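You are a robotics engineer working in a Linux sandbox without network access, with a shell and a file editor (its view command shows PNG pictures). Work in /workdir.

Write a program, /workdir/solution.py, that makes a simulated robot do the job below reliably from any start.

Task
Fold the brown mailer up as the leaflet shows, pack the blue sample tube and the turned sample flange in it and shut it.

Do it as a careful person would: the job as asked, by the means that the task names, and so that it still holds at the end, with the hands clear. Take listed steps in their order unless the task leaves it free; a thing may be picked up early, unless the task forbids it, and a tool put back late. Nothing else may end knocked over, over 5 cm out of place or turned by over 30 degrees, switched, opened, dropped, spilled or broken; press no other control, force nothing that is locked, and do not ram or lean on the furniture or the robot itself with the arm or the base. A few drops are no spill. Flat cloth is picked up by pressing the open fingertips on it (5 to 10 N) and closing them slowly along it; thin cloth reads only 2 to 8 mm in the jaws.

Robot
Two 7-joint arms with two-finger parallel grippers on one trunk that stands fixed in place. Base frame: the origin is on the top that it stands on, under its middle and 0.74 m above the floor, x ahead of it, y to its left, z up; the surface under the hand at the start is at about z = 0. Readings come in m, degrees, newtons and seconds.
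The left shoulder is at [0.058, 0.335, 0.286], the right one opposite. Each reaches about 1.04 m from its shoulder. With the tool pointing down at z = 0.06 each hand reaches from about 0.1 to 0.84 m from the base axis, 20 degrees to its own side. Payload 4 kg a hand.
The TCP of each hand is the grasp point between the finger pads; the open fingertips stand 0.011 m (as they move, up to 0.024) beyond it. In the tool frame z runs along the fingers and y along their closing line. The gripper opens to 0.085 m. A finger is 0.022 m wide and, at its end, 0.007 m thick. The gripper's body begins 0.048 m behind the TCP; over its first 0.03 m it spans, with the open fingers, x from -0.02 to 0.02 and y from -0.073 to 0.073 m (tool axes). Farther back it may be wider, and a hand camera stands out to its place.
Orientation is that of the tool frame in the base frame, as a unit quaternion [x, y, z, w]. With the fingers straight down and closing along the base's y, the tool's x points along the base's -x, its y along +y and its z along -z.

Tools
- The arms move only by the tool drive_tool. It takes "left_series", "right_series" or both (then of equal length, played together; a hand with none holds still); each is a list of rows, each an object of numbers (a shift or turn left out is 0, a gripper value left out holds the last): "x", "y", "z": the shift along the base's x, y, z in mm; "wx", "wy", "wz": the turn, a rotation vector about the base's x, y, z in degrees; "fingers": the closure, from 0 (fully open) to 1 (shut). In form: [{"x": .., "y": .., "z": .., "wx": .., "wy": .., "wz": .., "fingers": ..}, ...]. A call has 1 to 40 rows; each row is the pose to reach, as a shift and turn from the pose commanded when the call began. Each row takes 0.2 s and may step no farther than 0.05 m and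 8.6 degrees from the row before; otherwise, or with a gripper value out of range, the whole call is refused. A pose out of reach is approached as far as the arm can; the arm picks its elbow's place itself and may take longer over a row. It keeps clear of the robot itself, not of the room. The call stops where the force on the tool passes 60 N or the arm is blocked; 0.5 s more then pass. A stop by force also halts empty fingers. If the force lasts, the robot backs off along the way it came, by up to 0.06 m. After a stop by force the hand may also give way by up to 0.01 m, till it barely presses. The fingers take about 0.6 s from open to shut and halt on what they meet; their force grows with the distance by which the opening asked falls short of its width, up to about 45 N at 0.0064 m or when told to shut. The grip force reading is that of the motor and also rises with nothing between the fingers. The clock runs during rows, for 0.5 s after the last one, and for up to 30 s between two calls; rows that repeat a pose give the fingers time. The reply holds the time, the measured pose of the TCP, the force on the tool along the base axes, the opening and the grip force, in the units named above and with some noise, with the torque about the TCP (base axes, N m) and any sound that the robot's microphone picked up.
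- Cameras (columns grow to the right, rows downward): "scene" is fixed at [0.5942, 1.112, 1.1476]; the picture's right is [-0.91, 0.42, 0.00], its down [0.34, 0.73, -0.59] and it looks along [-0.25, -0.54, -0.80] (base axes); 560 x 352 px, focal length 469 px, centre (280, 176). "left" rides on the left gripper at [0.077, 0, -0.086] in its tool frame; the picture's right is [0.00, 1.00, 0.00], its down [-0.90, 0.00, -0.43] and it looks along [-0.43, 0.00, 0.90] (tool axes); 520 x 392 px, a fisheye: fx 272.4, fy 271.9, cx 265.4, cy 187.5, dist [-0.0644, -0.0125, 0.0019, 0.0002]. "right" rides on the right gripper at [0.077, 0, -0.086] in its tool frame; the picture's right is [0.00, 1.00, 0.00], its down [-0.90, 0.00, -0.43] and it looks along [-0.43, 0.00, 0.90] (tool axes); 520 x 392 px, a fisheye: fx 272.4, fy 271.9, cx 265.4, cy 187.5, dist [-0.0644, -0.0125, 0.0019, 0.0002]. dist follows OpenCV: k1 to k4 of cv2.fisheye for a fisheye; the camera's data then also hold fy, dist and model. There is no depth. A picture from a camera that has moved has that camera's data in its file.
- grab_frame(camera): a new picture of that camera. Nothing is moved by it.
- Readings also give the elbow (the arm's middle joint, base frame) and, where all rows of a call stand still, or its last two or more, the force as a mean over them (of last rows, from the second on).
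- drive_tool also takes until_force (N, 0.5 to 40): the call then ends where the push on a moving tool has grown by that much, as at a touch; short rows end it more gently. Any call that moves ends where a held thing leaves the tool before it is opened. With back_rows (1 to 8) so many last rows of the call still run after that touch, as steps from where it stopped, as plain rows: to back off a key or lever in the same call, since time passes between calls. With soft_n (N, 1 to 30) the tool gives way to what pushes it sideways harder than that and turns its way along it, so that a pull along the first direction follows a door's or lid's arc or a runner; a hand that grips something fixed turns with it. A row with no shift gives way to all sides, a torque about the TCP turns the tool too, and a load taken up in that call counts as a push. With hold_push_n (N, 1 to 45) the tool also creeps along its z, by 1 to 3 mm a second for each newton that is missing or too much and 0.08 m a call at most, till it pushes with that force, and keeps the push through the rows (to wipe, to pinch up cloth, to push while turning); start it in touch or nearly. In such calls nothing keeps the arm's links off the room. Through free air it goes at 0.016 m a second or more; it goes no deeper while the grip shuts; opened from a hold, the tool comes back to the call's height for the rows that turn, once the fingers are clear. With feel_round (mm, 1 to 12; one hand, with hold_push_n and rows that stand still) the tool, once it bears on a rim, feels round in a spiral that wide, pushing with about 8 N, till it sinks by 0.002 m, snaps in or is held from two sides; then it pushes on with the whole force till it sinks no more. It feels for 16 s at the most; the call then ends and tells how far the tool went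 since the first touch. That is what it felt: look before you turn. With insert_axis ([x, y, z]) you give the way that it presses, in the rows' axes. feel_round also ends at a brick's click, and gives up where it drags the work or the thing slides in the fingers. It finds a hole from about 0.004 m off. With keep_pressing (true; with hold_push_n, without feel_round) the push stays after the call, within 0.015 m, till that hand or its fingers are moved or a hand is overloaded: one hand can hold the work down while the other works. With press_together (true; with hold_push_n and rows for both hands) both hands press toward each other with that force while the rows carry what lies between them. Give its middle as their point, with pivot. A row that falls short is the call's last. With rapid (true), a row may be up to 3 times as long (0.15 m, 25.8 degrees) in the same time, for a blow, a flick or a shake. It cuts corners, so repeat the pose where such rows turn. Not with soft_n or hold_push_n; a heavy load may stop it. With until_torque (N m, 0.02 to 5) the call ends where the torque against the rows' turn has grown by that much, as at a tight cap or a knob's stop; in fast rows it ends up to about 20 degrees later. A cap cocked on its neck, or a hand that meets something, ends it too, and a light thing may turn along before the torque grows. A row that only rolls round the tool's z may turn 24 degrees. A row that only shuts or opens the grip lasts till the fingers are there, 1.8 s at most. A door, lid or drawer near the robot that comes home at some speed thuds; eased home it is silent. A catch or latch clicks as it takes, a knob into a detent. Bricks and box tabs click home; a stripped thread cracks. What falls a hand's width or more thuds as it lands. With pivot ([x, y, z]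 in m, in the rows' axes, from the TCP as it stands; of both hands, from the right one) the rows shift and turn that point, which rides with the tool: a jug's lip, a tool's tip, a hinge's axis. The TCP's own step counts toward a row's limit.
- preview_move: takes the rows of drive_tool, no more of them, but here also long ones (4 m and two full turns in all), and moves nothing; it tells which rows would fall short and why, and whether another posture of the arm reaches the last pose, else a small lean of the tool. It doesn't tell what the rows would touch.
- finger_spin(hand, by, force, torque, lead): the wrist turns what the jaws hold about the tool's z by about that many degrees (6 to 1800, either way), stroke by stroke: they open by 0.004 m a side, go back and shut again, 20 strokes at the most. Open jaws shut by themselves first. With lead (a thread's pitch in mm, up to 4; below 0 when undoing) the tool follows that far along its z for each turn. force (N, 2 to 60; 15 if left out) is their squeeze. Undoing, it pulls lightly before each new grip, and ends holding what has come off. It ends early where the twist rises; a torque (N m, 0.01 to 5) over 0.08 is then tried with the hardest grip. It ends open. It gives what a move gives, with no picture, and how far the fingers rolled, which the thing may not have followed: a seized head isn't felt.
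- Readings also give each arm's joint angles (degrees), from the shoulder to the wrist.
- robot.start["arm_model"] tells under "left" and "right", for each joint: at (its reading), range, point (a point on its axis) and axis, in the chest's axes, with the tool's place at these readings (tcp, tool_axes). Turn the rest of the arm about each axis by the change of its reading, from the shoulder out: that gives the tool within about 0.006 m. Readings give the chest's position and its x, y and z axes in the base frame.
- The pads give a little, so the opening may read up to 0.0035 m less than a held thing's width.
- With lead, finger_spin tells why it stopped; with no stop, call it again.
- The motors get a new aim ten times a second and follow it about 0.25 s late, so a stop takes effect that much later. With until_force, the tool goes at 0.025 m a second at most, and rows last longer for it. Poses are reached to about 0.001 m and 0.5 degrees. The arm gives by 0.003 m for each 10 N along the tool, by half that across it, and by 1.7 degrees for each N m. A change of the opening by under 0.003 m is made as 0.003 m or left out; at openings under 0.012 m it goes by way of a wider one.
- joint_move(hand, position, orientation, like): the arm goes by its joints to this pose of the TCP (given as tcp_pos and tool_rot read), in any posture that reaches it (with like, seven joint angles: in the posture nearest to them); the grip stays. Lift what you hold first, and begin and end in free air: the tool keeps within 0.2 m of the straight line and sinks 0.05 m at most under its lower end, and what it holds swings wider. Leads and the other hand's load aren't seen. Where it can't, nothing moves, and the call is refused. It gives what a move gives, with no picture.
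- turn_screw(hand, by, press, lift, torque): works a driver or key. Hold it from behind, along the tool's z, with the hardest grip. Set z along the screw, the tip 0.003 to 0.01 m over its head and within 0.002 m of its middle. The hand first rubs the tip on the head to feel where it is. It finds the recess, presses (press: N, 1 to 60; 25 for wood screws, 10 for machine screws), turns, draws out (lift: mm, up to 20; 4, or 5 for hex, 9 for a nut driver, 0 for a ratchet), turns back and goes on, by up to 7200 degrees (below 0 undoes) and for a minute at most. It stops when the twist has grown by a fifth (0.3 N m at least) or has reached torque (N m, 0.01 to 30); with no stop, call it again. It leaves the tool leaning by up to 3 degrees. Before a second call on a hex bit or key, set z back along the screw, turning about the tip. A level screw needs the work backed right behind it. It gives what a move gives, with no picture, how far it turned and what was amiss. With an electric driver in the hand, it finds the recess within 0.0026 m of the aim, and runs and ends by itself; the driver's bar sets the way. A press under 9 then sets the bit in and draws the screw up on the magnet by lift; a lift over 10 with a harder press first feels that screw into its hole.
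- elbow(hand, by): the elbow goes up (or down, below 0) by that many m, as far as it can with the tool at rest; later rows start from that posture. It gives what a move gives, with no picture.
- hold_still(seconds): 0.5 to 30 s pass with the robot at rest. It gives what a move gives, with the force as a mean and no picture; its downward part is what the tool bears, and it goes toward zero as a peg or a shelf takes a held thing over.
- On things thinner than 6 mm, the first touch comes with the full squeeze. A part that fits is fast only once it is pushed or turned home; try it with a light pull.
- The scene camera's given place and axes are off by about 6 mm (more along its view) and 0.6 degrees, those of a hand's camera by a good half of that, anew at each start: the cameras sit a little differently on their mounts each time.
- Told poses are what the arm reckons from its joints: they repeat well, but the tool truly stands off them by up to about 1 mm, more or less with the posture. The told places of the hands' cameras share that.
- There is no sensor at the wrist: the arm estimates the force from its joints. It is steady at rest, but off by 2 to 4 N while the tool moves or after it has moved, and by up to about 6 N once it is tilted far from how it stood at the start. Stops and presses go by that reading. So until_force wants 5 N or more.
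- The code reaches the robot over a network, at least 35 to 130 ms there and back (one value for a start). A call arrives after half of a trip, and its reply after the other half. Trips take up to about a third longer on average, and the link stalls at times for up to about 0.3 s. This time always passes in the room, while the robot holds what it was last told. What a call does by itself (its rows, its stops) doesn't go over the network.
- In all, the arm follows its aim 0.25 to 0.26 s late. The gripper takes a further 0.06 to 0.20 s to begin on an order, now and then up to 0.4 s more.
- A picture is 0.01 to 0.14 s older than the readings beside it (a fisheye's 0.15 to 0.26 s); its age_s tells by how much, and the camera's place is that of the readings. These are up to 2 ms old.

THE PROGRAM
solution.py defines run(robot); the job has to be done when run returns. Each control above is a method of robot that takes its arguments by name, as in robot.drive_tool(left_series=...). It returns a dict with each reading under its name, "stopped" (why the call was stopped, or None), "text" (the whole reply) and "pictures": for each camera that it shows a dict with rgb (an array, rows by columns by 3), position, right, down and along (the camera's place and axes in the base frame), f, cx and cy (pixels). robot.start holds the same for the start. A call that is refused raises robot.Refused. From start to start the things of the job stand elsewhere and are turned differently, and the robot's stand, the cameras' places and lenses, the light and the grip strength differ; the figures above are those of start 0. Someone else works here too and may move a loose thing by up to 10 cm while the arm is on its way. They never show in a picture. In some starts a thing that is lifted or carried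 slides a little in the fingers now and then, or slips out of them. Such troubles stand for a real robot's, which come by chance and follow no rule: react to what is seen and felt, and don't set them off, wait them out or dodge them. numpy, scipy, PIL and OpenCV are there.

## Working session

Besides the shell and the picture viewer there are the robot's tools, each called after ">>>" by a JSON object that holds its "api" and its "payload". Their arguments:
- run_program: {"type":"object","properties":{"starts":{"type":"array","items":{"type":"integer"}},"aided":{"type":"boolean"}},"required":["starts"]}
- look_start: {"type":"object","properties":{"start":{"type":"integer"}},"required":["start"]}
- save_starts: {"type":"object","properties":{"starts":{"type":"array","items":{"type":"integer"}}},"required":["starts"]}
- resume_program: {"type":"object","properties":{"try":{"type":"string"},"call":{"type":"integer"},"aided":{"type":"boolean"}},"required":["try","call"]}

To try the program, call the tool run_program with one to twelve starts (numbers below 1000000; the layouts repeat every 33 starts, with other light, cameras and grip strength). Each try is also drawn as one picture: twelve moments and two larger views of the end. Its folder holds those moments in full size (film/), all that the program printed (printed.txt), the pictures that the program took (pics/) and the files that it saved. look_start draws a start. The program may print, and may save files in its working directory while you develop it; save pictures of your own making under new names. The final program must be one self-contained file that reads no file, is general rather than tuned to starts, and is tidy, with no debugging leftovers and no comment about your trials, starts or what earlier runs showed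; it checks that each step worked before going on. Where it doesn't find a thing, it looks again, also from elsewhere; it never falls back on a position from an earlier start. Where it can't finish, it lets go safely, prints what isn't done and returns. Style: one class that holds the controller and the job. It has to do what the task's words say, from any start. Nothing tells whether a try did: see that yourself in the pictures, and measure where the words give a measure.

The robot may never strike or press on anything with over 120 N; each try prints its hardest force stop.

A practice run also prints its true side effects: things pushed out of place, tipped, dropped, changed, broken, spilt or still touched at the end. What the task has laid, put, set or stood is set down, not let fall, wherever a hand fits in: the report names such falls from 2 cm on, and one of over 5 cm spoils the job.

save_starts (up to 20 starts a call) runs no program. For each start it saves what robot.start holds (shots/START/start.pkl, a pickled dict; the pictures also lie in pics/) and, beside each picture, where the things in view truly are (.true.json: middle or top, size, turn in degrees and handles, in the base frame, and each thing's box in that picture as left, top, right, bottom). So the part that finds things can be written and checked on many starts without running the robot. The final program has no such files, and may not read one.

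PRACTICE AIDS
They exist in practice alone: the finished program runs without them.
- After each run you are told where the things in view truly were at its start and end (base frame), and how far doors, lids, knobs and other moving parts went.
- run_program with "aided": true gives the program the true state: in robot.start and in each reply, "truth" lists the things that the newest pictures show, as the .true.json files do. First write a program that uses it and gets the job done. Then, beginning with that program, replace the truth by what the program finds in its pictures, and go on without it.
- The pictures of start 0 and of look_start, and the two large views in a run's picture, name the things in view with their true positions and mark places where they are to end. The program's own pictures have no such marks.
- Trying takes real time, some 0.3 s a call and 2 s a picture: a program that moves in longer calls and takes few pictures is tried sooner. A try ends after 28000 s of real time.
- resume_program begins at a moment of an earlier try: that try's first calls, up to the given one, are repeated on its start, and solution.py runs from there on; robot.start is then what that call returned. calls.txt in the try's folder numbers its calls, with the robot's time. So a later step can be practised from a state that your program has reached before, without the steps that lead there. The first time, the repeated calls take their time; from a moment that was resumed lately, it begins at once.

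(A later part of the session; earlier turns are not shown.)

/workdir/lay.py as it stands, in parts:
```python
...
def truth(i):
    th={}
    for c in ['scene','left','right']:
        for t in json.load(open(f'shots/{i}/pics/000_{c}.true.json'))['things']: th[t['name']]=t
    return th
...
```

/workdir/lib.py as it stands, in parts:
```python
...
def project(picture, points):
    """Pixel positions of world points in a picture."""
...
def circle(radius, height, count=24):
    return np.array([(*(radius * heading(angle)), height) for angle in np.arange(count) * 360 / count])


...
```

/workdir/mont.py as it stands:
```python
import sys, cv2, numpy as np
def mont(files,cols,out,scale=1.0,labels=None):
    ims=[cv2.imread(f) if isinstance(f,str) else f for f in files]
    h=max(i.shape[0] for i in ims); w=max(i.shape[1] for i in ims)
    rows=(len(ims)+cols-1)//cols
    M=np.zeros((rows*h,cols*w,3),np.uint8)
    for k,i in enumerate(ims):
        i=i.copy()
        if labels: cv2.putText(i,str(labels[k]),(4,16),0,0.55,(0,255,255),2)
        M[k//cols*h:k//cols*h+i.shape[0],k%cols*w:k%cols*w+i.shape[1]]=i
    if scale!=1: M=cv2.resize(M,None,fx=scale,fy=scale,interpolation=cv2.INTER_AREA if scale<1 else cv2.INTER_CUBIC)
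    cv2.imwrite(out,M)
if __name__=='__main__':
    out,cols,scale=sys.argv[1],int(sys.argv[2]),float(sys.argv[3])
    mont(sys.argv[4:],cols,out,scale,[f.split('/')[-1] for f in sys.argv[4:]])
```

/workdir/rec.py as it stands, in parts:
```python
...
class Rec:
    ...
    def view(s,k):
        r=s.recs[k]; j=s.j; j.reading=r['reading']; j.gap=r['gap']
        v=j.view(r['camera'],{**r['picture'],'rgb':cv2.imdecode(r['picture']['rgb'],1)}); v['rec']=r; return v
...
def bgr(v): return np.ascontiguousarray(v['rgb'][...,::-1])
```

```bash
cd /workdir && cat src/g_see.py src/i_fit.py dev.py x.py fake.py build.py
```

```text
    # ---- Pictures

    def robot_balls(self, hands=HANDS):
        """Spheres that cover arms, their columns and the mast."""
        posts = [(x, y, z, 0.058) for x, y, top in self.shoulder.values() for z in np.linspace(0.03, top + 0.03, 9)]
        posts += [(-0.015, 0, z, 0.035) for z in np.arange(0.1, 0.4, 0.03)] + [(0.005, 0, z, 0.06) for z in (0.03, 0.08)]
        arms = [self.present_balls(hand) for hand in hands]
        return (np.vstack([centres for centres, _ in arms] + [np.array(posts)[:, :3]]),
                np.concatenate([radii + 0.006 for _, radii in arms] + [np.array(posts)[:, 3]]))

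    def view(self, camera, picture):
        """A picture with maps of what its pixels look like: 1 for yes, -1 for no, 0 where the robot is in the way.

        Colours count relative to the table's dark mat, which takes out the camera's cast and gain.
        """
        view = self.remounted({**picture, "camera": camera, "told": told_place(picture)}, self.mounts[camera])
        directions = rays(view, 4)
        seen = ~hidden(view["position"], directions @ view["axes"].T, *self.robot_balls()) & (directions[..., 2] > 0.5)
        seen = cv2.resize(seen.astype(np.float32), view["rgb"].shape[1::-1]) > 0.9
        colour = cv2.GaussianBlur(view["rgb"].astype(np.float32), (0, 0), 0.7) + 2
        warmth, light = np.log(colour[..., 0] / colour[..., 2]), np.log(colour.mean(-1))
        ahead = np.zeros_like(seen)
        pixels = project(view, lattice((0.3, 0.5, 0), (0.004, 0.004, 1)) + [0.3, 0.1, 0])
        ahead[tuple(np.clip(pixels[:, ::-1], 0, np.array(seen.shape) - 1).astype(int).T)] = True
        ahead &= seen
        dark = ahead & (light < np.percentile(light[ahead], 25) + 0.3)
        warmth -= self.casts.setdefault(camera, np.median(warmth[dark]))
        neutral = seen & (np.abs(warmth) < 0.15)
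        light -= np.percentile(light[neutral & ahead if (neutral & ahead).sum() > 300 else neutral], 35)
        mat = np.minimum((0.2 - np.abs(warmth)) / 0.06, (0.55 - np.abs(light + 0.1)) / 0.12)
        relief = cv2.morphologyEx(cv2.GaussianBlur(light, (0, 0), 0.9), cv2.MORPH_GRADIENT, np.ones((5, 5)))
        card = np.minimum((warmth - 0.34) / 0.08, (light + 0.9) / 0.2)
        maps = {"mat": mat, "plain": np.minimum(mat, (0.2 - relief) / 0.05), "card": card,
                "ground": np.maximum(mat, card), "blue": (-0.35 - warmth) / 0.15,
                "pale": np.minimum((light - 0.4) / 0.15, (0.3 - np.abs(warmth)) / 0.08)}
        return {**view, "seen": seen.astype(np.float32), "colour": np.moveaxis(colour, -1, 0),
                **{kind: np.clip(maps[kind], -1, 1) * seen for kind in maps}}

    @staticmethod
    def remounted(view, mount):
        """The view with its camera shifted (mm) and turned (degrees) in its own axes from where it is told to be."""
        position, axes = view["told"]
        return {**view, "position": position + axes @ mount[:3] / 1000, "axes": axes @ turn(mount[3:], 1)}

    def grab(self, camera):
        return self.view(camera, self.robot.grab_frame(camera=camera)["pictures"][camera])

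    def look(self, points, earlier=(), hands=HANDS):
        """A view from where a hand's camera shows some points best, and not as earlier views did.

        It comes in a list, which is empty if no camera can show them.
        """
        points = points[np.linspace(0, len(points) - 1, min(len(points), 70)).astype(int)]
        targets = [points.mean(0)] + list(points[self.random.choice(len(points), 5 * (np.ptp(points[:, :2], axis=0).max() > 0.7))])
        rots = np.array([attitude(heading(roll), lean * heading(side)) for roll in range(0, 360, 30)
                         for lean in (0, 20, 35) for side in range(0, 360, 45 if lean else 360)])
        options = {}
        for hand in hands:
            offset, axes = self.eye[hand]
            gaze = rots @ axes @ GAZE
            places = np.vstack([target - distance * gaze for target in targets for distance in (0.24, 0.32, 0.42, 0.52)])
            turned = np.resize(rots, (len(places), 3, 3))
            costs = self.travel_costs(hand, places - turned @ offset, turned)
            places, turned, costs = (part[np.isfinite(costs)] for part in (places, turned, costs))
            sight = points - places[:, None]
            x, y, z = np.moveaxis(sight @ turned @ axes, -1, 0)
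            shown = (np.abs(x) < z) & (y > -0.65 * z) & (y < 0.07 * z)
            for part in np.array_split(np.arange(len(places)), 1 + len(places) // 500):
                shown[part] &= ~hidden(places[part], unit(sight[part]), *self.robot_balls([OTHER[hand]]))
            gain = (shown / (0.3 + np.linalg.norm(sight, axis=-1))).mean(-1)
            for view in earlier:
                alike = np.einsum("nij,ij->n", turned @ axes, view["axes"]) / 3
                gain *= (1 - 0.6 * np.exp(8 * (turned @ axes @ GAZE @ (view["axes"] @ GAZE) - 1))) * (
                    1 - 0.3 * np.maximum(alike, 0) * (view["camera"] == hand))
            costs[gain < 0.02] = np.inf
            options[hand] = (places - turned @ offset, turned, 0.05 * costs - np.log(gain + 1e-3))
        for hand in sorted(options, key=lambda hand: options[hand][2].min(initial=np.inf)):
            if self.travel_to_best(hand, *options[hand], OPEN):
                return [self.grab(hand)]
        return []

    # ---- Finding things

    @staticmethod
    def evidence(views, kind, points):
        """How much points look like a kind of surface in the views that show them, from -1 to 1."""
        pixels = [project(view, points) for view in views]
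        total, count = (sum(sampled(view[name], where) for view, where in zip(views, pixels)) for name in (kind, "seen"))
        return total / np.maximum(count, 1)

    def search(self, views, template, middle, spans, step, rounds=3):
        """The pose near a middle at which a template of (kind, points, weight) fits best, and its score."""
        size = max(np.linalg.norm(points[:, :2], axis=1).max() for _, points, _ in template)
        spans = np.array(spans, float)
        for _ in range(rounds):
            steps = np.array([step, step, step / size])
            poses = composed(np.array(middle, float), lattice(spans, steps))
            low, high = poses[:, :2].min(0) - size - step, poses[:, :2].max(0) + size + step
            scores = np.zeros(len(poses))
            for kind, points, weight in template:
                if len(poses) < 1000:
                    scores += weight * self.evidence(views, kind, placed(poses, points)).mean(-1)
                    continue
                levels, layer = np.unique(np.round(points[:, 2] / step), return_inverse=True)
                x, y, z = np.meshgrid(*map(np.arange, low, high, (step / 2, step / 2)), levels * step, indexing="ij")
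                field = self.evidence(views, kind, np.stack([x, y, z], axis=-1))
                for part in np.array_split(np.arange(len(poses)), 1 + len(poses) // 4000):
                    cells = ((placed(poses[part], points)[..., :2] - low) / (step / 2) + 0.5).astype(int)
                    scores[part] += weight * field[cells[..., 0], cells[..., 1], layer].mean(-1)
            middle, spans, step = poses[scores.argmax()], np.minimum(spans, 1.3 * steps), step / 2.5
        return middle, scores.max() / sum(abs(weight) for _, _, weight in template)

    def find_table(self, views):
        """The table's dark top stands out from the floor along its near edge and at its ends."""
        def edge(outset):
            points = box_rim(0.4 + outset, 0.7 + outset, 0, 0.04)
            return points[points[:, 0] < 0.1]
        template = [("mat", np.vstack([edge(-0.01), edge(-0.04)]), 1), ("mat", np.vstack([edge(0.01), edge(0.04)]), -1),
                    ("mat", lattice((0.3, 0.6, 0), (0.1, 0.1, 1)), 0.3)]
        return self.search(views, template, (0.35, 0.05, 0), (0.3, 0.5, np.radians(70)), 0.03, 4)

    def find_leaflet(self, views):
        """The leaflet leans on a stand on the far half of the table and has a pale margin."""
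        def on_sheet(grow):
            along, up, _ = box_rim(0.21 + grow, 0.1485 + grow, 0, 0.025).T
            return np.column_stack([along, 0.453 * (up + 0.1485) - 0.0965, np.maximum(0.891 * (up + 0.1485), 0)])
        beside = on_sheet(0.014)
        template = [("pale", on_sheet(-0.007), 1), ("pale", beside[beside[:, 2] < 0.12], -0.7)]
        return self.search(views, template, composed(self.table, np.array([0.2, 0, -np.pi / 2])),
                           (0.45, 0.16, np.radians(30)), 0.014)

    def find_mailer(self, views, near=None):
        """Search all the table for the flat blank, or the mailer in its present shape round a pose."""
        points = card_points(self.shape, 24)
        template = [("card", points, 1)]
        if near is not None:
            return self.search(views, template, near, (0.13, 0.13, np.radians(45)), 0.014)
        rim = card_points({}, 15, filled=False) * [1.1, 1.1, 1] - [0, 0.008, 0]
        rim = rim[cKDTree(card_points({}, 6)).query(rim)[0] > 0.01]
        return self.search(views, template + [("card", rim, -0.5)], self.table, (0.4, 0.66, np.pi), 0.025, 4)

    def find_item(self, views, name, near=None, span=0.13):
        """Search for the tube, blue with a white label, or the shiny flange with its dark bore."""
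        if name == "tube":
            ends = lattice((0.003, 0.006, 0), (0.003, 0.003, 1)) + [0.05, 0, 0.018]
            template = [("blue", np.vstack([ends, ends * [-1, 1, 1]]), 1),
                        ("pale", lattice((0.03, 0.003, 0), (0.005, 0.003, 1)) + 0.019 * UP, 0.7),
                        ("ground", box_rim(0.054, 0.008, 0.017, 0.005), -0.7), ("ground", box_rim(0.062, 0.018, 0.01, 0.008), 0.7)]
        else:
            template = [("pale", np.vstack([circle(0.023, 0.007), circle(0.018, 0.007), circle(0.01, 0.018)]), 1),
                        ("ground", circle(0.024, 0.006), -0.5), ("ground", np.vstack([circle(0.03, 0.005), circle(0.036, 0)]), 1)]
        turns = np.pi / 2 * (name == "tube")
        if near is None:
            return self.search(views, template, self.table, (0.39, 0.69, turns), 0.008)
        return self.search(views, template, near, (span, span, turns), 0.005)
    # ---- Measuring the mailer

    @staticmethod
    def rims(pose, shape):
        """World points round all panels, on the card's two faces."""
        frames = panel_frames(shape)
        return placed(pose, np.concatenate(
            [RIMS[name] @ frames[name][0].T + frames[name][1] for name in PANELS], axis=1) / 1000)

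    @staticmethod
    def cover(view, pixels, scale=1):
        """The part of a picture that panels cover whose rims lie at some pixels."""
        mask = np.zeros(np.multiply(view["seen"].shape, scale), np.uint8)
        corners = np.round(((pixels + 0.5) * scale - 0.5) * 16).astype(np.int32)
        for rim in np.split(corners, RIM_ENDS[:-1], axis=1):
            for face in (*rim, rim.sum(0) // 2):
                cv2.fillPoly(mask, [face], 1, shift=4)
        return mask

    def contour(self, view, rims, reach):
        """Match the outline of the model with the edge of the card in a view, within some pixels.

        Returns the (face, index) of the rim points, their normals and where along those the edge is.
        """
        pixels = project(view, rims)
        middle = pixels.mean(0)
        normals = unit((middle[RIM_NEXT] - middle[RIM_LAST]) @ [[0, 1], [-1, 0]] + 1e-9)
        mask = self.cover(view, pixels, 3)
        found = []
        for normal in (normals, -normals):
            face = ((pixels[1] - pixels[0]) * normal).sum(-1) > 0
            outer = pixels[face.astype(int), np.arange(len(face))]
            line = outer[:, None] + np.array([-1.0, 0.8, 2.0, 3.5])[:, None] * normal[:, None]
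            good = (((sampled(mask, line * 3 + 1) > 0) == [True, False, False, False]).all(-1)
                    & (sampled(view["seen"], line) > 0.9).all(-1) & RIM_SMOOTH)
            found.append((face[good].astype(int), np.flatnonzero(good), normal[good], outer[good]))
        face, index, normal, outer = map(np.concatenate, zip(*found))
        steps = np.arange(-reach - 3, reach + 3.1, 0.5)
        line = outer[:, None] + steps[:, None] * normal[:, None]
        card = sampled(view["card"], line)
        change = np.linalg.norm([np.gradient(sampled(layer, line), axis=1) for layer in view["colour"]], axis=0)
        fits = np.minimum(card[:, :-12], -card[:, 12:]) > 0.2
        peak = (fits * change[:, 6:-6] * np.exp(-(steps[6:-6] / reach) ** 2)).argmax(-1) + 6
        rows, window = np.arange(len(peak))[:, None], peak[:, None] + np.arange(-3, 4)
        offset = (change[rows, window] ** 2 * steps[window]).sum(-1) / ((change[rows, window] ** 2).sum(-1) + 1e-9)
        good = fits.any(-1)
        return (face[good], index[good]), normal[good], ((outer * normal).sum(-1) + offset)[good]

    def fit(self, views, pose, shape, spreads, calibrate=False):
        """Fit the mailer's pose and crease angles, each within its spread, to its outline in some views.

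        Returns them, with the uncertainty of the pose (mm) and of the angles. To calibrate is to fit
        and keep the mounts of the cameras, too.
        """
        cameras = list(self.mounts) if calibrate else []
        start = np.concatenate([pose * 1000, [shape.get(name, 0.0) for name in spreads], np.zeros(3 + 6 * len(cameras))])
        prior = np.concatenate([[50, 50, 200], list(spreads.values()), [0.3] * 3] + [
            np.repeat([3.5, 0.35], 3) * (1.8 if camera == "scene" else 1) for camera in cameras])

        def unpack(values):
            angles, swell, mounts = np.split(values[3:], [len(spreads), len(spreads) + 3])
            mounts = {**self.mounts, **dict(zip(cameras, mounts.reshape(-1, 6)))}
            return values[:3] / 1000, {**shape, **dict(zip(spreads, angles))}, dict(zip(mounts, swell)), mounts

        def misses(values):
            pose, shape, swell, mounts = unpack(values)
            rims = self.rims(pose, shape)
            return np.concatenate([(project(self.remounted(view, mounts[view["camera"]]), rims[index]) * normal).sum(-1)
                                   + swell[view["camera"]] - edge for view, (index, normal, edge) in zip(views, matches)])

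        values = start.copy()
        for reach in (14, 10, 7, 5, 4, 3, 3):
            *state, _, mounts = unpack(values)
            matches = [self.contour(self.remounted(view, mounts[view["camera"]]), self.rims(*state), reach) for view in views]
            miss = misses(values)
            slopes = np.column_stack([(misses(values + 0.1 * step) - miss) / 0.1 for step in np.eye(len(values))])
            trust = np.concatenate([np.full(len(edge), 0.1 if view["camera"] == "scene" and not calibrate else 1.0)
                                    for view, (_, _, edge) in zip(views, matches)])
            step = np.zeros(len(values))
            for _ in range(4):
                weight = trust / (1 + ((miss + slopes @ step) / (0.25 * reach)) ** 2)
< truncated lines 237-241 >
...iag(spread))
        self.debug = (matches, misses(values), values)
        return pose, shape, np.linalg.norm(doubt[:3] * [1, 1, 0.15]), dict(zip(spreads, doubt[3:]))
import pickle, time
np.set_printoptions(precision=3,suppress=True,linewidth=200)
SHORT={'front wall':'front','back wall':'back','lid':'lid','tuck flap':'tuck','left front ear':'front ear-','right front ear':'front ear+','left back ear':'back ear-','right back ear':'back ear+','left outer wall':'outer-','left wall top':'top-','left inner wall':'inner-','right outer wall':'outer+','right wall top':'top+','right inner wall':'inner+','left lid wing':'wing-','right lid wing':'wing+'}
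ABBR=lambda k:''.join(w[0] for w in k.rstrip('+-').split())+(k[-1] if k[-1] in '+-' else '') if k not in('tuck','lid') else k
L=lambda v:','.join(str(int(x)) for x in np.round(v))
class Dev(MailerJob):
    def __init__(s,robot,table=(0.35,-0.05,0.)):
        if 'arm_model' not in robot.start:
            robot.start['arm_model']=ARM_MODEL
        if 'pictures' not in robot.start or not all(h in robot.start['pictures'] for h in HANDS):
            robot.start['pictures']={h:robot.grab_frame(camera=h)['pictures'][h] for h in HANDS}
        super().__init__(robot); s.th={}; s.note(robot.start); s.table=np.array(table); s.ncall=0; s.trace=False; s.said=[]
        for h in HANDS: s.gap[h]=min(OPEN,max(0,s.opening(h)))
    def note(s,rep):
        for t in rep.get('truth') or []: s.th[t['name']]=t
    def call(s,control,**kw):
        r=super().call(control,**kw); s.note(r); s.ncall+=1
        with open('log.txt','a') as f:
            f.write(f"{s.ncall} {control} t{r['clock']} {[ (k,len(v)) for k,v in kw.items() if k.endswith('series')]} stop={r['stopped']}\n")
            for h in HANDS:
                if h+'_series' in kw or control!='drive_tool': f.write(f"    {h} {r[h+'_tcp_pos']} {r[h+'_tool_rot']} q{r[h+'_joint angles']} F{r[h+'_wrist_force']} op{r[h+'_opening']} ff{r[h+'_finger_force']}\n")
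            if 'brown mailer' in s.th: f.write('    '+s.state()+'\n')
        extra=[l for l in r['text'].splitlines() if any(w in l.lower() for w in('click','thud','sound','crack','stop'))]
        if extra: s.log('   !!',' | '.join(extra)[:160])
        return r
    def tpose(s,n): t=s.th[n]; return np.array([*t['centre'][:2],np.radians(t['yaw'])])
    def angles(s): return {v:s.th['brown mailer '+k]['now'] for k,v in SHORT.items() if 'brown mailer '+k in s.th}
    def sync(s):
        s.pose=s.tpose('brown mailer')
        if 'leaflet' in s.th: s.leaflet=s.tpose('leaflet')
    def state(s):
        m=s.th['brown mailer']
        return f"[{m['centre'][0]:.3f} {m['centre'][1]:.3f} {m['centre'][2]:.3f} {m['yaw']} t{m.get('tilt')}] "+' '.join(f"{ABBR(k)}={v:.0f}" for k,v in s.angles().items() if abs(v)>=2 or k[:3] in('out','top','inn') and s.trace)
    def tip(s,h):
        p,R=s.measured(h); return local(s.pose,p+R[:,2]*tip_reach(max(0,s.opening(h)))/1000)*1000
    def say(s,h,txt=''):
        now=s.state().split(); new=[w for w in now if w not in s.said]; s.said=now
        print(f"{s.ncall}",txt,L(s.tip(h)),'op%.0f'%s.opening(h),'F',L(s.force(h)@spin(s.pose[2])),'H%.0f'%s.force(OTHER[h])[2],' '.join(new))
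    def snap(s,cam='scene'):
        r=s.robot.grab_frame(camera=cam); s.note(r); s.ncall+=1; return r['pictures'][cam]
ARM_MODEL={'left': {'at': [7.13, 23.69, -30.42, 92.24, 12.74, 67.53, 139.65], 'range': [[-175.0, 175.0], [-126.0, 126.0], [-175.0, 175.0], [2.0, 145.0], [-175.0, 175.0], [-117.0, 117.0], [-175.0, 175.0]], 'point': [[0.06, 0.33, -0.1283], [0.0607, 0.3353, 0.0], [0.1453, 0.3312, 0.1927], [0.2256, 0.3156, 0.3866], [0.3688, 0.1859, 0.3083], [0.4434, 0.1224, 0.2678], [0.4433, 0.1223, 0.1004]], 'axis': [[0.0, 0.0, -1.0], [0.1241, 0.9923, 0.0], [0.3987, -0.0499, 0.9157], [0.5671, 0.7981, -0.2034], [0.7046, -0.598, -0.382], [0.6472, 0.7623, 0.0003], [0.0004, 0.0001, -1.0]], 'slides': [False, False, False, False, False, False, False], 'tcp': [0.4434, 0.1223, -0.0417], 'tool_axes': [[-1.0, -0.0004, -0.0004], [-0.0004, 1.0, 0.0001], [0.0004, 0.0001, -1.0]]}, 'right': {'at': [121.11, -31.62, 74.22, 100.91, 30.32, 88.72, 129.78], 'range': [[-175.0, 175.0], [-126.0, 126.0], [-175.0, 175.0], [2.0, 145.0], [-175.0, 175.0], [-117.0, 117.0], [-175.0, 175.0]], 'point': [[0.06, -0.33, -0.1283], [0.0646, -0.3272, 0.0], [0.1271, -0.4184, 0.1792], [0.1799, -0.5092, 0.3616], [0.3091, -0.3456, 0.3604], [0.3768, -0.2641, 0.3581], [0.3768, -0.2639, 0.1907]], 'axis': [[0.0, 0.0, 1.0], [-0.8561, -0.5167, 0.0], [-0.2709, 0.4488, -0.8516], [-0.6563, 0.5611, 0.5045], [-0.6402, -0.7679, 0.0212], [-0.7681, 0.6403, -0.0003], [-0.001, -0.0007, 1.0]], 'slides': [False, False, False, False, False, False, False], 'tcp': [0.377, -0.2638, 0.0486], 'tool_axes': [[-1.0, 0.0006, -0.001], [0.0006, 1.0, 0.0007], [0.001, 0.0007, -1.0]]}}
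def _setup(s,i,holding=None):
    s.table=np.array(TABLES[i%33]); s.clutter=np.maximum(np.linalg.norm(TABLE_CELLS-[0.19,0.56,0],axis=-1)-0.04,0)
    s.snap('scene'); s.items={k:s.tpose(n) for k,n in NAMES.items() if n in s.th}
    s.sync(); s.shape.update(s.angles())
Dev.setup=_setup
TABLES=[[0.384, 0.224, -0.775], [0.347, -0.153, 0.003], [0.355, 0.032, -0.012], [0.343, -0.255, 0.017], [0.338, 0.147, -0.014], [0.377, 0.157, -0.768], [0.432, 0.217, -0.79], [0.352, 0.185, -0.024], [0.443, 0.211, -0.775], [0.428, 0.195, -0.785], [0.427, 0.218, -0.773], [0.305, 0.095, 0.017], [0.411, 0.207, -0.797], [0.29, 0.185, 0.0], [0.372, 0.174, -0.789], [0.352, -0.155, 0.002], [0.348, -0.056, -0.002], [0.361, 0.05, 0.0], [0.342, 0.145, -0.799], [0.365, 0.131, -0.778], [0.357, -0.06, -0.002], [0.354, 0.238, -0.001], [0.347, 0.203, -0.795], [0.305, 0.288, -0.003], [0.349, 0.159, -0.008], [0.369, 0.257, -0.856], [0.35, 0.045, -0.001], [0.43, 0.207, -0.774], [0.351, 0.141, -0.779], [0.338, 0.17, 0.0], [0.37, 0.219, -0.792], [0.355, 0.2, -0.78], [0.425, 0.201, -0.785]]
def _locate(s,creases=()):
    s.tag='locate %d '%s.ncall+','.join(creases); V=[]
    for _ in range(2): V+=s.look(placed(s.pose,card_points(s.shape,20,False)),V)
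    s.grab('scene'); s.tag=None
    old=s.pose.copy(); s.sync(); s.shape={**s.shape,**s.angles()}; d=s.pose-old
    s.log('  at',L(np.r_[d[:2]@spin(old[2])[:2,:2]*1000,np.degrees(wrap(d[2]))]),s.changes())
Dev.locate=_locate
def _log(s,*a):
    with open('steps.txt','a') as f: print(s.ncall,f"t{s.reading['clock']:.0f}",*a,file=f)
Dev.log=_log
def _changes(s):
    a=s.angles(); old=s.__dict__.setdefault('told',{}); new={k:v for k,v in a.items() if abs(v-old.get(k,0))>=4}; old.update(new)
    return ' '.join(f"{ABBR(k)}={v:.0f}" for k,v in new.items())
Dev.changes=_changes
def _glance(s,hand):
    s.tag='glance'; s.grab(hand); s.tag=None
    d=s.tpose('brown mailer')-s.pose
    if np.linalg.norm(d[:2])>0.006: raise Failed('the mailer has moved '+L(d[:2]*1000))
Dev.glance=_glance
def _stroke(s,hand,keys):
    if not s.trace or len(keys)<4: return MailerJob.stroke(s,hand,keys)
    drive=s.drive; n=[0,0]
    def one(ways,**o):
        if len(ways)>1 or n[1]: return drive(ways,**o)
        for h,w in ways.items():
            for g in w:
                n[1]=1; ok=drive({h:[g]},**o); n[0]+=1; n[1]=0
                s.say(h,f"k{n[0]}{np.round(local(s.pose,g[0]+g[1][:,2]*tip_reach(g[2])/1000)*1000).astype(int).tolist()}".replace(' ',''))
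                if not ok: return False
        return True
    s.drive=one
    try: MailerJob.stroke(s,hand,keys)
    finally: del s.drive
Dev.stroke=_stroke
NAMES={'tube':'blue sample tube','flange':'turned sample flange'}
def _refind(s,name,near,views=()):
    s.tag='refind '+name; msg=''
    try:
        MailerJob.refind(s,name,near,views); d=s.items[name]-s.tpose(NAMES[name]); msg=L(np.r_[d[:2]*1000,np.degrees(wrap(2*d[2]))/2*(name=='tube')])
    except Failed: msg='LOST'
    s.tag=None; s.log('  refind',name,msg); s.items[name]=s.tpose(NAMES[name])
Dev.refind=_refind
def _push(s,h,k,i,w,t): s.log('push' if i is not None else 'rub',h,L(k.tip),len(w),w[-1]); return MailerJob.push(s,h,k,i,w,t)
def _lead(s,w): s.log('lead',w[-1]); return MailerJob.lead(s,w)
def _transfer(s,n,h,k,a,t): s.log('transfer',n,h,L(k.rot[:,2]*100),a,t); return MailerJob.transfer(s,n,h,k,a,t)
def _perform(s,f,w,k,h):
    s.log(f.name.upper(),w,s.pose,'slack %.3f'%s.fold_slack(f,s.pose[None])[0][0],'k',L(k[0].tip),'hold',L(h.tip),L(h.rot[:,0]*100),L(h.rot[:,2]*100)); return MailerJob.perform(s,f,w,k,h)
Dev.push,Dev.lead,Dev.transfer,Dev.perform=_push,_lead,_transfer,_perform
def _attempt(s,action,*a):
    try: action(*a); return True
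    except Failed as e:
        s.log('TROUBLE',e,s.reading['stopped']); s.back_off(); return False
Dev.attempt=_attempt
def _view(s,camera,picture):
    n=s.__dict__['nview']=s.__dict__.get('nview',0)+1
    rec={'camera':camera,'picture':{**picture,'rgb':cv2.imencode('.png',picture['rgb'])[1]},'reading':{k:v for k,v in s.reading.items() if k not in('pictures','truth','text','arm_model')},'gap':dict(s.gap),'truth':dict(s.th),'tag':s.__dict__.get('tag'),'pose':s.pose,'shape':dict(s.shape),'call':s.ncall,'items':dict(s.items)}
    pickle.dump(rec,open(f'view{n:03d}.pkl','wb'))
    return MailerJob.view(s,camera,picture)
Dev.view=_view
def _grab(s,camera): return s.view(camera,s.snap(camera))
Dev.grab=_grab
import os,resource,traceback
def run(robot):
    j=Dev(robot); j.tag='survey'; t0=time.time(); out='DONE'
    try: j.work()
    except Failed as e: out='FAILED '+str(e)
    except Exception: out=traceback.format_exc()[-600:]
    j.log(out,j.state()); print(out,'real %.0f cpu %.0f rss %d'%(time.time()-t0,time.process_time(),resource.getrusage(0).ru_maxrss//1000),os.uname()[1],os.cpu_count())
"""kinematic stand-in for offline planning tests"""
from off import *
from kin import Arm
class Fake:
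    class Refused(Exception): pass
    def __init__(s,i):
        s.start=pickle.load(open(f'shots/{i}/start.pkl','rb')); st=s.start
        s.arm={h:Arm(st['arm_model'][h],np.array(st['chest position'])) for h in HANDS}
        s.q={h:np.radians(st[h+'_joint angles']) for h in HANDS}
        s.cmd={h:(np.array(st[h+'_tcp_pos']),Rotation.from_quat(st[h+'_tool_rot']).as_matrix()) for h in HANDS}
        s.gap={h:85. for h in HANDS}; s.t=0; s.width=0; s.worst=0; s.job=None; s.warn=[]
    def ik(s,h,p,R,n=3):
        a=s.arm[h]; q=s.q[h]
        for _ in range(n):
            x,Q,P,A=a.fk(q); e=np.r_[p-x,Rotation.from_matrix(R@Q.T).as_rotvec()]; J=np.r_[np.cross(A,x-P).T,A.T]
            q=q+J.T@np.linalg.solve(J@J.T+1e-6*np.eye(6),e)
        over=np.maximum(q-a.lim[:,1],a.lim[:,0]-q)
        if over.max()>0: s.warn.append((round(s.t),h,int(over.argmax())+1,round(np.degrees(over.max()))))
        s.q[h]=q
    def reply(s):
        r={'clock':s.t,'stopped':None,'text':''}
        for h in HANDS:
            p,R=s.cmd[h]; deep=max(0,0.002+0.011*abs(R[2,0])-(p+R[:,2]*tip_reach(s.gap[h])/1000)[2])
            r[h+'_tcp_pos']=p+deep*UP*0; r[h+'_tool_rot']=Rotation.from_matrix(R).as_quat(); r[h+'_wrist_force']=[0,0,3000*deep]
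            r[h+'_opening']=max(s.gap[h],s.width)/1000; r[h+'_finger_force']=20.; r[h+'_joint angles']=np.degrees(s.q[h]); r[h+'_elbow']=s.arm[h].fk(s.q[h])[2][3]
        return r
    def drive_tool(s,**kw):
        for h in HANDS:
            rows=kw.get(h+'_series')
            if not rows: continue
            assert 1<=len(rows)<=40; p0,R0=s.cmd[h]
            for r in rows:
                p=p0+np.array([r['x'],r['y'],r['z']])/1000; R=Rotation.from_rotvec([r['wx'],r['wy'],r['wz']],degrees=True).as_matrix()@R0
                assert np.linalg.norm(p-s.cmd[h][0])<=0.05 and Rotation.from_matrix(R@s.cmd[h][1].T).magnitude()<=np.radians(8.6)
                s.ik(h,p,R,2); s.cmd[h]=(p,R); s.gap[h]=85*(1-r['fingers'])
            n=len(rows)
        s.t+=0.2*n+0.6; return s.reply()
    def hold_still(s,seconds): s.t+=seconds; return s.reply()
    def canon(s,h):
        a=s.job.joints(h,*s.cmd[h])[0]; side=1 if h=='left' else -1
        s.q[h]=np.array([-side*a[0],a[1],0,a[2],side*a[3],a[4],side*a[5]]); s.ik(h,*s.cmd[h])
    def elbow(s,hand,by): s.canon(hand); s.t+=1.5; return s.reply()
    def joint_move(s,hand,position,orientation,like): s.canon(hand); s.t+=6; return s.reply()
class Off(MailerJob):
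    verbose=True
    def log(s,*a):
        if s.verbose: print(f't{s.robot.t:.0f} c{time.process_time():.0f}',*a,flush=True)
    def survey(s): pass
    def grab(s,c):
        if c=='scene': return None
        p,R=s.aim[c]; return {'axes':R@s.eye[c][1],'camera':c}
    def locate(s,creases=()):
        V=[]
        for _ in range(2 if creases else 1): V+=s.look(placed(s.pose,card_points(s.shape,20,False)),V)
        if not V: s.log('NO VIEW')
    def refind(s,name,near,views=()): s.items.setdefault(name,near)
    def check_load(s,*a): pass
    def feel_edge(s,*a): pass
    def bear_on(s,hand,key,force): s.move(hand,tool_pose(s.pose,key)[0])
    def opening(s,h): return max(3,s.gap[h])
    def back_off(s): s.log('BACK OFF'); super().back_off()
    def perform(s,f,w,k,h): s.log(f.name,w,'slack %.3f'%s.fold_slack(f,s.pose[None])[0][0]); super().perform(f,w,k,h)
    def push(s,h,k,i,w,t): s.log('push' if i is not None else 'rub',h,np.round(k.tip),w[-1]); super().push(h,k,i,w,t); s.pose=s.pose+s.random.normal(size=3)*[0.001,0.001,0.003]*len(w)*1.2
    def lead(s,w): s.log('lead',w[-1]); super().lead(w)
    def transfer(s,n,h,k,a,t): s.log('set',n,h,k.rot[:,2],t,'in' if s.in_mailer(t) else '',L(local(s.pose,t*[1,1,0])*1000),round(np.degrees(wrap(t[2]-s.pose[2])))); return super().transfer(n,h,k,a,t)
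L=lambda v:','.join(str(int(x)) for x in np.round(v))
def make(i,table=None):
    import json
    table=table or json.load(open('tables.json'))[str(i)]
    r=Fake(i); j=Off(r); r.job=j; th=truth(i)
    P=lambda n:np.array([*th[n]['centre'][:2],np.radians(th[n]['yaw'])])
    j.leaflet=P('leaflet'); j.pose=P('brown mailer'); j.table=np.array(table)
    j.clutter=np.maximum(np.linalg.norm(TABLE_CELLS-[0.19,0.56,0],axis=-1)-0.04,0)
    j.items={k:P(n) for k,n in (('tube','blue sample tube'),('flange','turned sample flange')) if n in th}
    j.items.setdefault('tube',composed(j.table,np.array([-0.1,0.42,1.]))); j.items.setdefault('flange',composed(j.table,np.array([-0.25,-0.3,1.])))
    for h in HANDS: j.straighten(h)
    return j
if __name__=='__main__':
    import resource
    for i in map(int,sys.argv[1:]):
        j=make(i); t0=time.process_time(); print('=====',i)
        try: j.work(); out='OK'
        except Failed as e: out='FAILED '+str(e)
        print('RESULT',i,out,'t%.0f cpu%.0f'%(j.robot.t,time.process_time()-t0),'rss',resource.getrusage(0).ru_maxrss//1000,j.robot.warn[:3],flush=True)
import sys,glob
# usage: build.py [devfile]  -> solution.py
parts=[open(f).read().rstrip('\n') for f in sorted(glob.glob('src/[a-y]_*.py'))]
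txt=parts[0]+'\n\n\n'+'\n\n'.join(parts[1:])+'\n'
open('lib.py','w').write(txt)
if len(sys.argv)>1:
    for f in sys.argv[1:]: txt+='\n\n'+open(f).read()
    open('solution.py','w').write(txt)
```

```bash
cd /workdir && cat t15.py off.py rec.py && ls shots | tr '\n' ' ' && python - <<'E'
from off import *
for i in range(33):
    th=truth(i)
    print(i,[(n[:6],np.round(th[n]['centre'][:2],3).tolist(),round(th[n]['yaw'])) for n in ('brown mailer','blue sample tube','turned sample flange') if n in th])
E
```

```text
from fake import *
for i in range(33):
    th=truth(i); j=make(i); out=[]
    for name,n in (('tube','blue sample tube'),('flange','turned sample flange')):
        if n not in th: out.append('-'); continue
        st=j.items[name]+np.outer(np.radians(np.arange(0,360,180 if name=='tube' else 10)),UP); best=(-9,)
        for lean in (0,12,-12,25,-25,40,-40,50,-50,60):
            key=j.item_grip(name,lean)
            for h in HANDS:
                s=j.grip_slack(h,name,key,st,SPARE); k=s.argmax()
                if min(s[k],0.03)>best[0]+0.002:
                    p,R=tool_pose(st[k],key); a,js=j.joints(h,p,R); _,_,b,r=j.reach(h,p,R,key.gap+SPARE); t=j.trunk_distance(b[:-3])-r[:-3]
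                    best=(min(s[k],0.03),h,lean,'joint %.3f trunk %.3f ball %d'%(js,t.min(),t.argmin()),np.degrees(a).round())
        out.append('ok' if best[0]>0.02 else (j.items[name][:2],round(float(best[0]),3),*best[1:]))
    print(i,*out)
import pickle,time,sys
from lib import *
from lay import truth
from mont import mont
np.set_printoptions(precision=3,suppress=True,linewidth=200)
class R:
    class Refused(Exception): pass
def job(i,table=None):
    r=R(); r.start=pickle.load(open(f'shots/{i}/start.pkl','rb')); j=MailerJob(r); th=truth(i)
    P=lambda n:np.array([*th[n]['centre'][:2],np.radians(th[n]['yaw'])])
    j.leaflet=P('leaflet'); j.pose=P('brown mailer'); j.table=np.array(table or [0.35,-0.05,0.])
    return j
from off import *
import glob,json
TAB=json.load(open('tables.json'))
class Rec:
    def __init__(s,folder):
        s.folder=folder; s.i=int(folder.split('start')[1].strip('/'))%33
        r=R(); r.start=pickle.load(open(f'shots/{s.i}/start.pkl','rb')); s.j=MailerJob(r)
        s.recs=[pickle.load(open(f,'rb')) for f in sorted(glob.glob(folder+'/view*.pkl'))]
        s.j.table=np.array(TAB[str(s.i)])
    def view(s,k):
        r=s.recs[k]; j=s.j; j.reading=r['reading']; j.gap=r['gap']
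        v=j.view(r['camera'],{**r['picture'],'rgb':cv2.imdecode(r['picture']['rgb'],1)}); v['rec']=r; return v
    def views(s,tag=None): return [s.view(k) for k,r in enumerate(s.recs) if tag is None or r['tag']==tag]
def tpose(th,n): t=th[n]; return np.array([*t['centre'][:2],np.radians(t['yaw'])])
SHORT={'front wall':'front','back wall':'back','lid':'lid','tuck flap':'tuck','left front ear':'front ear-','right front ear':'front ear+','left back ear':'back ear-','right back ear':'back ear+','left outer wall':'outer-','left wall top':'top-','left inner wall':'inner-','right outer wall':'outer+','right wall top':'top+','right inner wall':'inner+','left lid wing':'wing-','right lid wing':'wing+'}
def tshape(th): return {v:th['brown mailer '+k]['now'] for k,v in SHORT.items() if 'brown mailer '+k in th}
def bgr(v): return np.ascontiguousarray(v['rgb'][...,::-1])
0 1 10 11 12 13 14 15 16 17 18 19 2 20 21 22 23 24 25 26 27 28 29 3 30 31 32 4 5 6 7 8 9 0 [('brown ', [0.229, 0.439], -116), ('blue s', [0.597, 0.599], 11), ('turned', [0.094, 0.117], 5)]
1 [('brown ', [0.127, -0.152], -93), ('blue s', [0.146, 0.229], -54), ('turned', [0.251, -0.355], 55)]
2 [('brown ', [0.199, 0.087], 173), ('blue s', [0.227, 0.312], 176), ('turned', [0.067, -0.211], -105)]
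3 [('brown ', [0.212, -0.092], 136), ('blue s', [0.319, 0.095], -171), ('turned', [0.089, -0.595], 84)]
4 [('brown ', [0.251, 0.201], 120), ('blue s', [0.213, 0.524], 81), ('turned', [0.041, -0.167], 124)]
5 [('brown ', [0.262, 0.394], -149), ('blue s', [0.412, 0.588], 168), ('turned', [0.043, 0.151], -16)]
6 [('brown ', [0.339, 0.408], -109), ('blue s', [0.587, 0.635], -137), ('turned', [0.09, 0.144], 179)]
7 [('brown ', [0.196, 0.094], -152), ('blue s', [0.188, 0.309], 96), ('turned', [0.089, -0.144], 136)]
8 [('brown ', [0.347, 0.41], -96), ('blue s', [0.554, 0.623], 1), ('turned', [0.236, 0.106], -175)]
9 [('brown ', [0.264, 0.391], -161), ('blue s', [0.615, 0.447], -124), ('turned', [0.08, 0.128], -170)]
10 [('brown ', [0.31, 0.385], -156), ('blue s', [0.544, 0.576], -81), ('turned', [0.223, 0.1], 7)]
11 [('brown ', [0.065, 0.161], 24), ('blue s', [0.272, 0.438], -35), ('turned', [0.22, -0.124], 162)]
12 [('brown ', [0.289, 0.352], -103), ('blue s', [0.587, 0.62], -20), ('turned', [0.036, 0.189], -125)]
13 [('brown ', [0.119, 0.164], 21), ('blue s', [0.281, 0.425], 76), ('turned', [0.003, -0.095], 21)]
14 [('brown ', [0.259, 0.385], -174), ('blue s', [0.43, 0.641], 15), ('turned', [0.168, 0.065], 116)]
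15 [('brown ', [0.154, -0.062], -91), ('blue s', [0.173, 0.248], 159), ('turned', [0.246, -0.332], -52)]
16 [('brown ', [0.212, 0.0], 137), ('blue s', [0.254, 0.344], -98), ('turned', [0.299, -0.264], 57)]
17 [('brown ', [0.184, -0.016], -19), ('blue s', [0.191, 0.37], -133), ('turned', [0.009, -0.243], 75)]
18 [('brown ', [0.286, 0.335], 177), ('blue s', [0.486, 0.524], -80)]
19 [('brown ', [0.243, 0.317], -130), ('blue s', [0.437, 0.608], 55), ('turned', [0.105, 0.044], -120)]
20 [('brown ', [0.242, -0.069], -166), ('blue s', [0.227, 0.211], -104), ('turned', [0.01, -0.205], 124)]
21 [('brown ', [0.197, 0.151], 9), ('blue s', [0.065, 0.621], -81), ('turned', [0.189, -0.031], 51)]
22 [('brown ', [0.282, 0.312], 72), ('blue s', [0.408, 0.609], -42), ('turned', [0.054, 0.116], 97)]
23 [('brown ', [0.105, 0.158], 27), ('blue s', [0.175, 0.589], -112), ('turned', [0.102, -0.082], 90)]
24 [('brown ', [0.206, 0.044], -23), ('blue s', [0.201, 0.552], -134), ('turned', [0.063, -0.167], 69)]
25 [('brown ', [0.287, 0.407], -25), ('blue s', [0.438, 0.726], 119), ('turned', [0.022, 0.238], 49)]
26 [('brown ', [0.192, -0.078], -15), ('blue s', [0.312, 0.452], 96), ('turned', [0.027, -0.228], 171)]
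27 [('brown ', [0.289, 0.381], -115), ('blue s', [0.543, 0.591], -118), ('turned', [0.098, 0.143], 167)]
28 [('brown ', [0.208, 0.189], -59), ('blue s', [0.325, 0.513], 155), ('turned', [0.0, 0.175], 178)]
29 [('brown ', [0.205, 0.155], 132), ('blue s', [0.178, 0.412], 26), ('turned', [0.094, -0.173], 49)]
30 [('brown ', [0.287, 0.421], -114), ('blue s', [0.527, 0.529], -3), ('turned', [0.148, 0.098], 146)]
31 [('brown ', [0.232, 0.458], -149), ('blue s', [0.561, 0.532], -94), ('turned', [0.138, 0.047], -74)]
32 [('brown ', [0.263, 0.364], -129), ('blue s', [0.522, 0.639], 90), ('turned', [-0.005, 0.22], 57)]
```

```bash
cd /workdir && export OMP_NUM_THREADS=1 && cat mont.py && ls shots/13 shots/13/pics && python - <<'E'
import cv2,glob,numpy as np
ims=[]
for i in (13,17,25,18):
    f=glob.glob(f'shots/{i}/pics/*scene.png')[0]; im=cv2.imread(f); ims.append(cv2.resize(im,None,fx=1.5,fy=1.5,interpolation=cv2.INTER_CUBIC))
cv2.imwrite('v/a.png',np.vstack([np.hstack(ims[:2]),np.hstack(ims[2:])]))
E
python t15.py 2>&1 | grep -v "ok ok"
```

```text
import sys, cv2, numpy as np
def mont(files,cols,out,scale=1.0,labels=None):
    ims=[cv2.imread(f) if isinstance(f,str) else f for f in files]
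    h=max(i.shape[0] for i in ims); w=max(i.shape[1] for i in ims)
    rows=(len(ims)+cols-1)//cols
    M=np.zeros((rows*h,cols*w,3),np.uint8)
    for k,i in enumerate(ims):
        i=i.copy()
        if labels: cv2.putText(i,str(labels[k]),(4,16),0,0.55,(0,255,255),2)
        M[k//cols*h:k//cols*h+i.shape[0],k%cols*w:k%cols*w+i.shape[1]]=i
    if scale!=1: M=cv2.resize(M,None,fx=scale,fy=scale,interpolation=cv2.INTER_AREA if scale<1 else cv2.INTER_CUBIC)
    cv2.imwrite(out,M)
if __name__=='__main__':
    out,cols,scale=sys.argv[1],int(sys.argv[2]),float(sys.argv[3])
    mont(sys.argv[4:],cols,out,scale,[f.split('/')[-1] for f in sys.argv[4:]])
shots/13:
pics
start.pkl

shots/13/pics:
000_left.json
000_left.png
000_left.true.json
000_right.json
000_right.png
000_right.true.json
000_scene.json
000_scene.png
000_scene.true.json
13 ok (array([ 0.003, -0.095]), -0.008, 'left', 50, 'joint 0.092 trunk 0.002 ball 13', array([-80.,  69.,  63., -23.,  93., -22.]))
17 ok (array([ 0.009, -0.243]), -0.004, 'right', 40, 'joint 0.033 trunk 0.006 ball 16', array([ 82.,  46., 138.,  19.,  36.,  -2.]))
18 ok -
25 ok (array([0.022, 0.238]), -0.0, 'left', 40, 'joint 0.036 trunk 0.010 ball 4', array([-77.,  46., 137., -17.,  37.,   2.]))
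26 ok (array([ 0.027, -0.228]), 0.01, 'left', -40, 'joint 0.019 trunk 0.020 ball 4', array([ -79.,   48.,  120., -128.,   31.,  164.]))
28 ok (array([0.   , 0.175]), 0.015, 'right', 40, 'joint 0.145 trunk 0.025 ball 3', array([72., 53., 99., 57., 50., 38.]))
32 ok (array([-0.005,  0.22 ]), 0.013, 'left', 60, 'joint 0.108 trunk 0.023 ball 4', array([-64.,  61., 124., -23.,  56.,   2.]))
```

View /workdir/v/a.png

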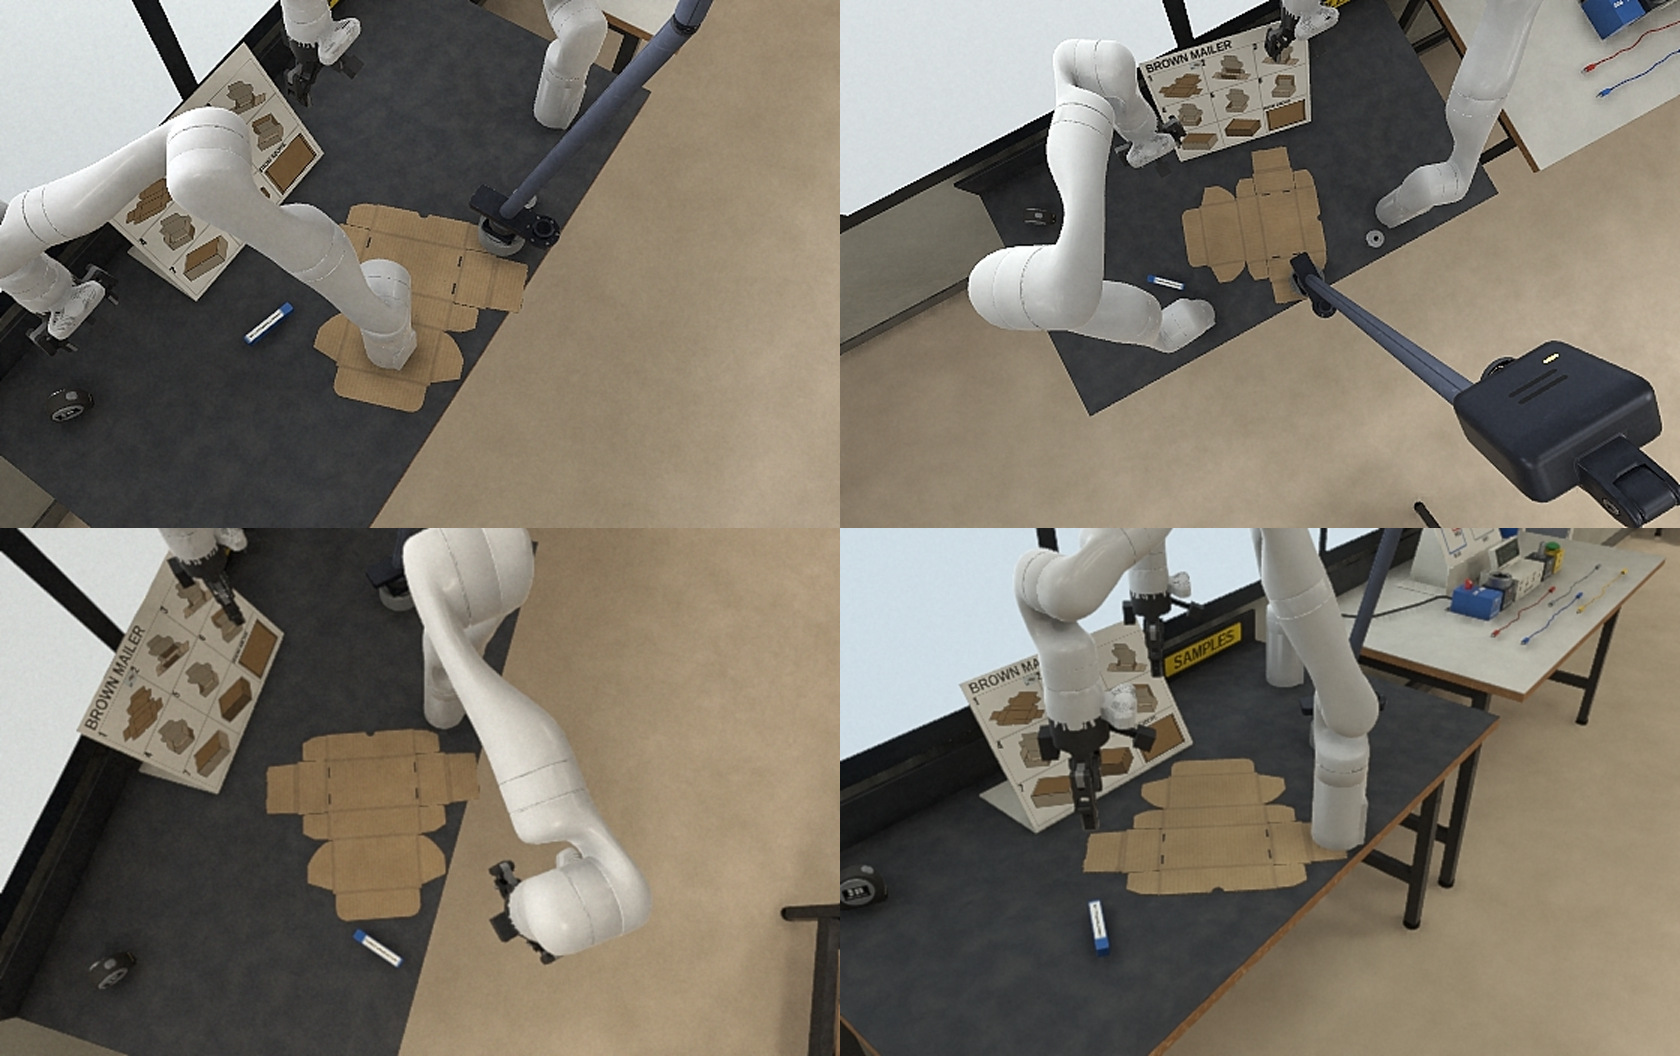

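```bash
cd /workdir && export OMP_NUM_THREADS=1 && ls runs | tail -12 && python - <<'E'
from rec import *
ims=[]
for f in sorted(glob.glob('runs/049_start*')):
    r=Rec(f)
    for k,rec in enumerate(r.recs):
        th=rec['truth']
        if 'turned sample flange' not in th: continue
        c=np.array(th['turned sample flange']['centre']); p=rec['picture']
        d=np.linalg.norm(c-p['position'])
        if d<0.36:
            v=r.view(k); px=project(v,c)
            if 40<px[0]<480 and 40<px[1]<350 and v['seen'][int(px[1]),int(px[0])]>0:
                x,y=px.astype(int); im=cv2.resize(bgr(v)[y-40:y+40,x-40:x+40],None,fx=4,fy=4,interpolation=cv2.INTER_CUBIC)
                for rad,h in ((0.026,0.007),(0.013,0.018)):
                    for q in project(v,circle(rad,h)+c*[1,1,0]): cv2.circle(im,tuple(((q-[x-40,y-40]+0.5)*4).astype(int)),1,(0,0,255),-1)
                ims.append(im); print(f,k,round(d,3))
print(th['turned sample flange'])
mont(ims[:10],5,'v/a.png')
E
```

```text
045_start20
046_start20
047_start20
048_start20
049_start0
049_start13
049_start2
049_start24
049_start25
049_start30
049_start5
049_start9
{'name': 'turned sample flange', 'centre': [0.08, 0.128, 0.009], 'size': [0.052, 0.052, 0.018], 'yaw': -170.0, 'tilt': 0, 'foot_top_z': [0.0, 0.018]}Traceback (most recent call last):
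  File "<stdin>", line 18, in <module>
  File "/workdir/mont.py", line 4, in mont
    h=max(i.shape[0] for i in ims); w=max(i.shape[1] for i in ims)
ValueError: max() iterable argument is empty
```

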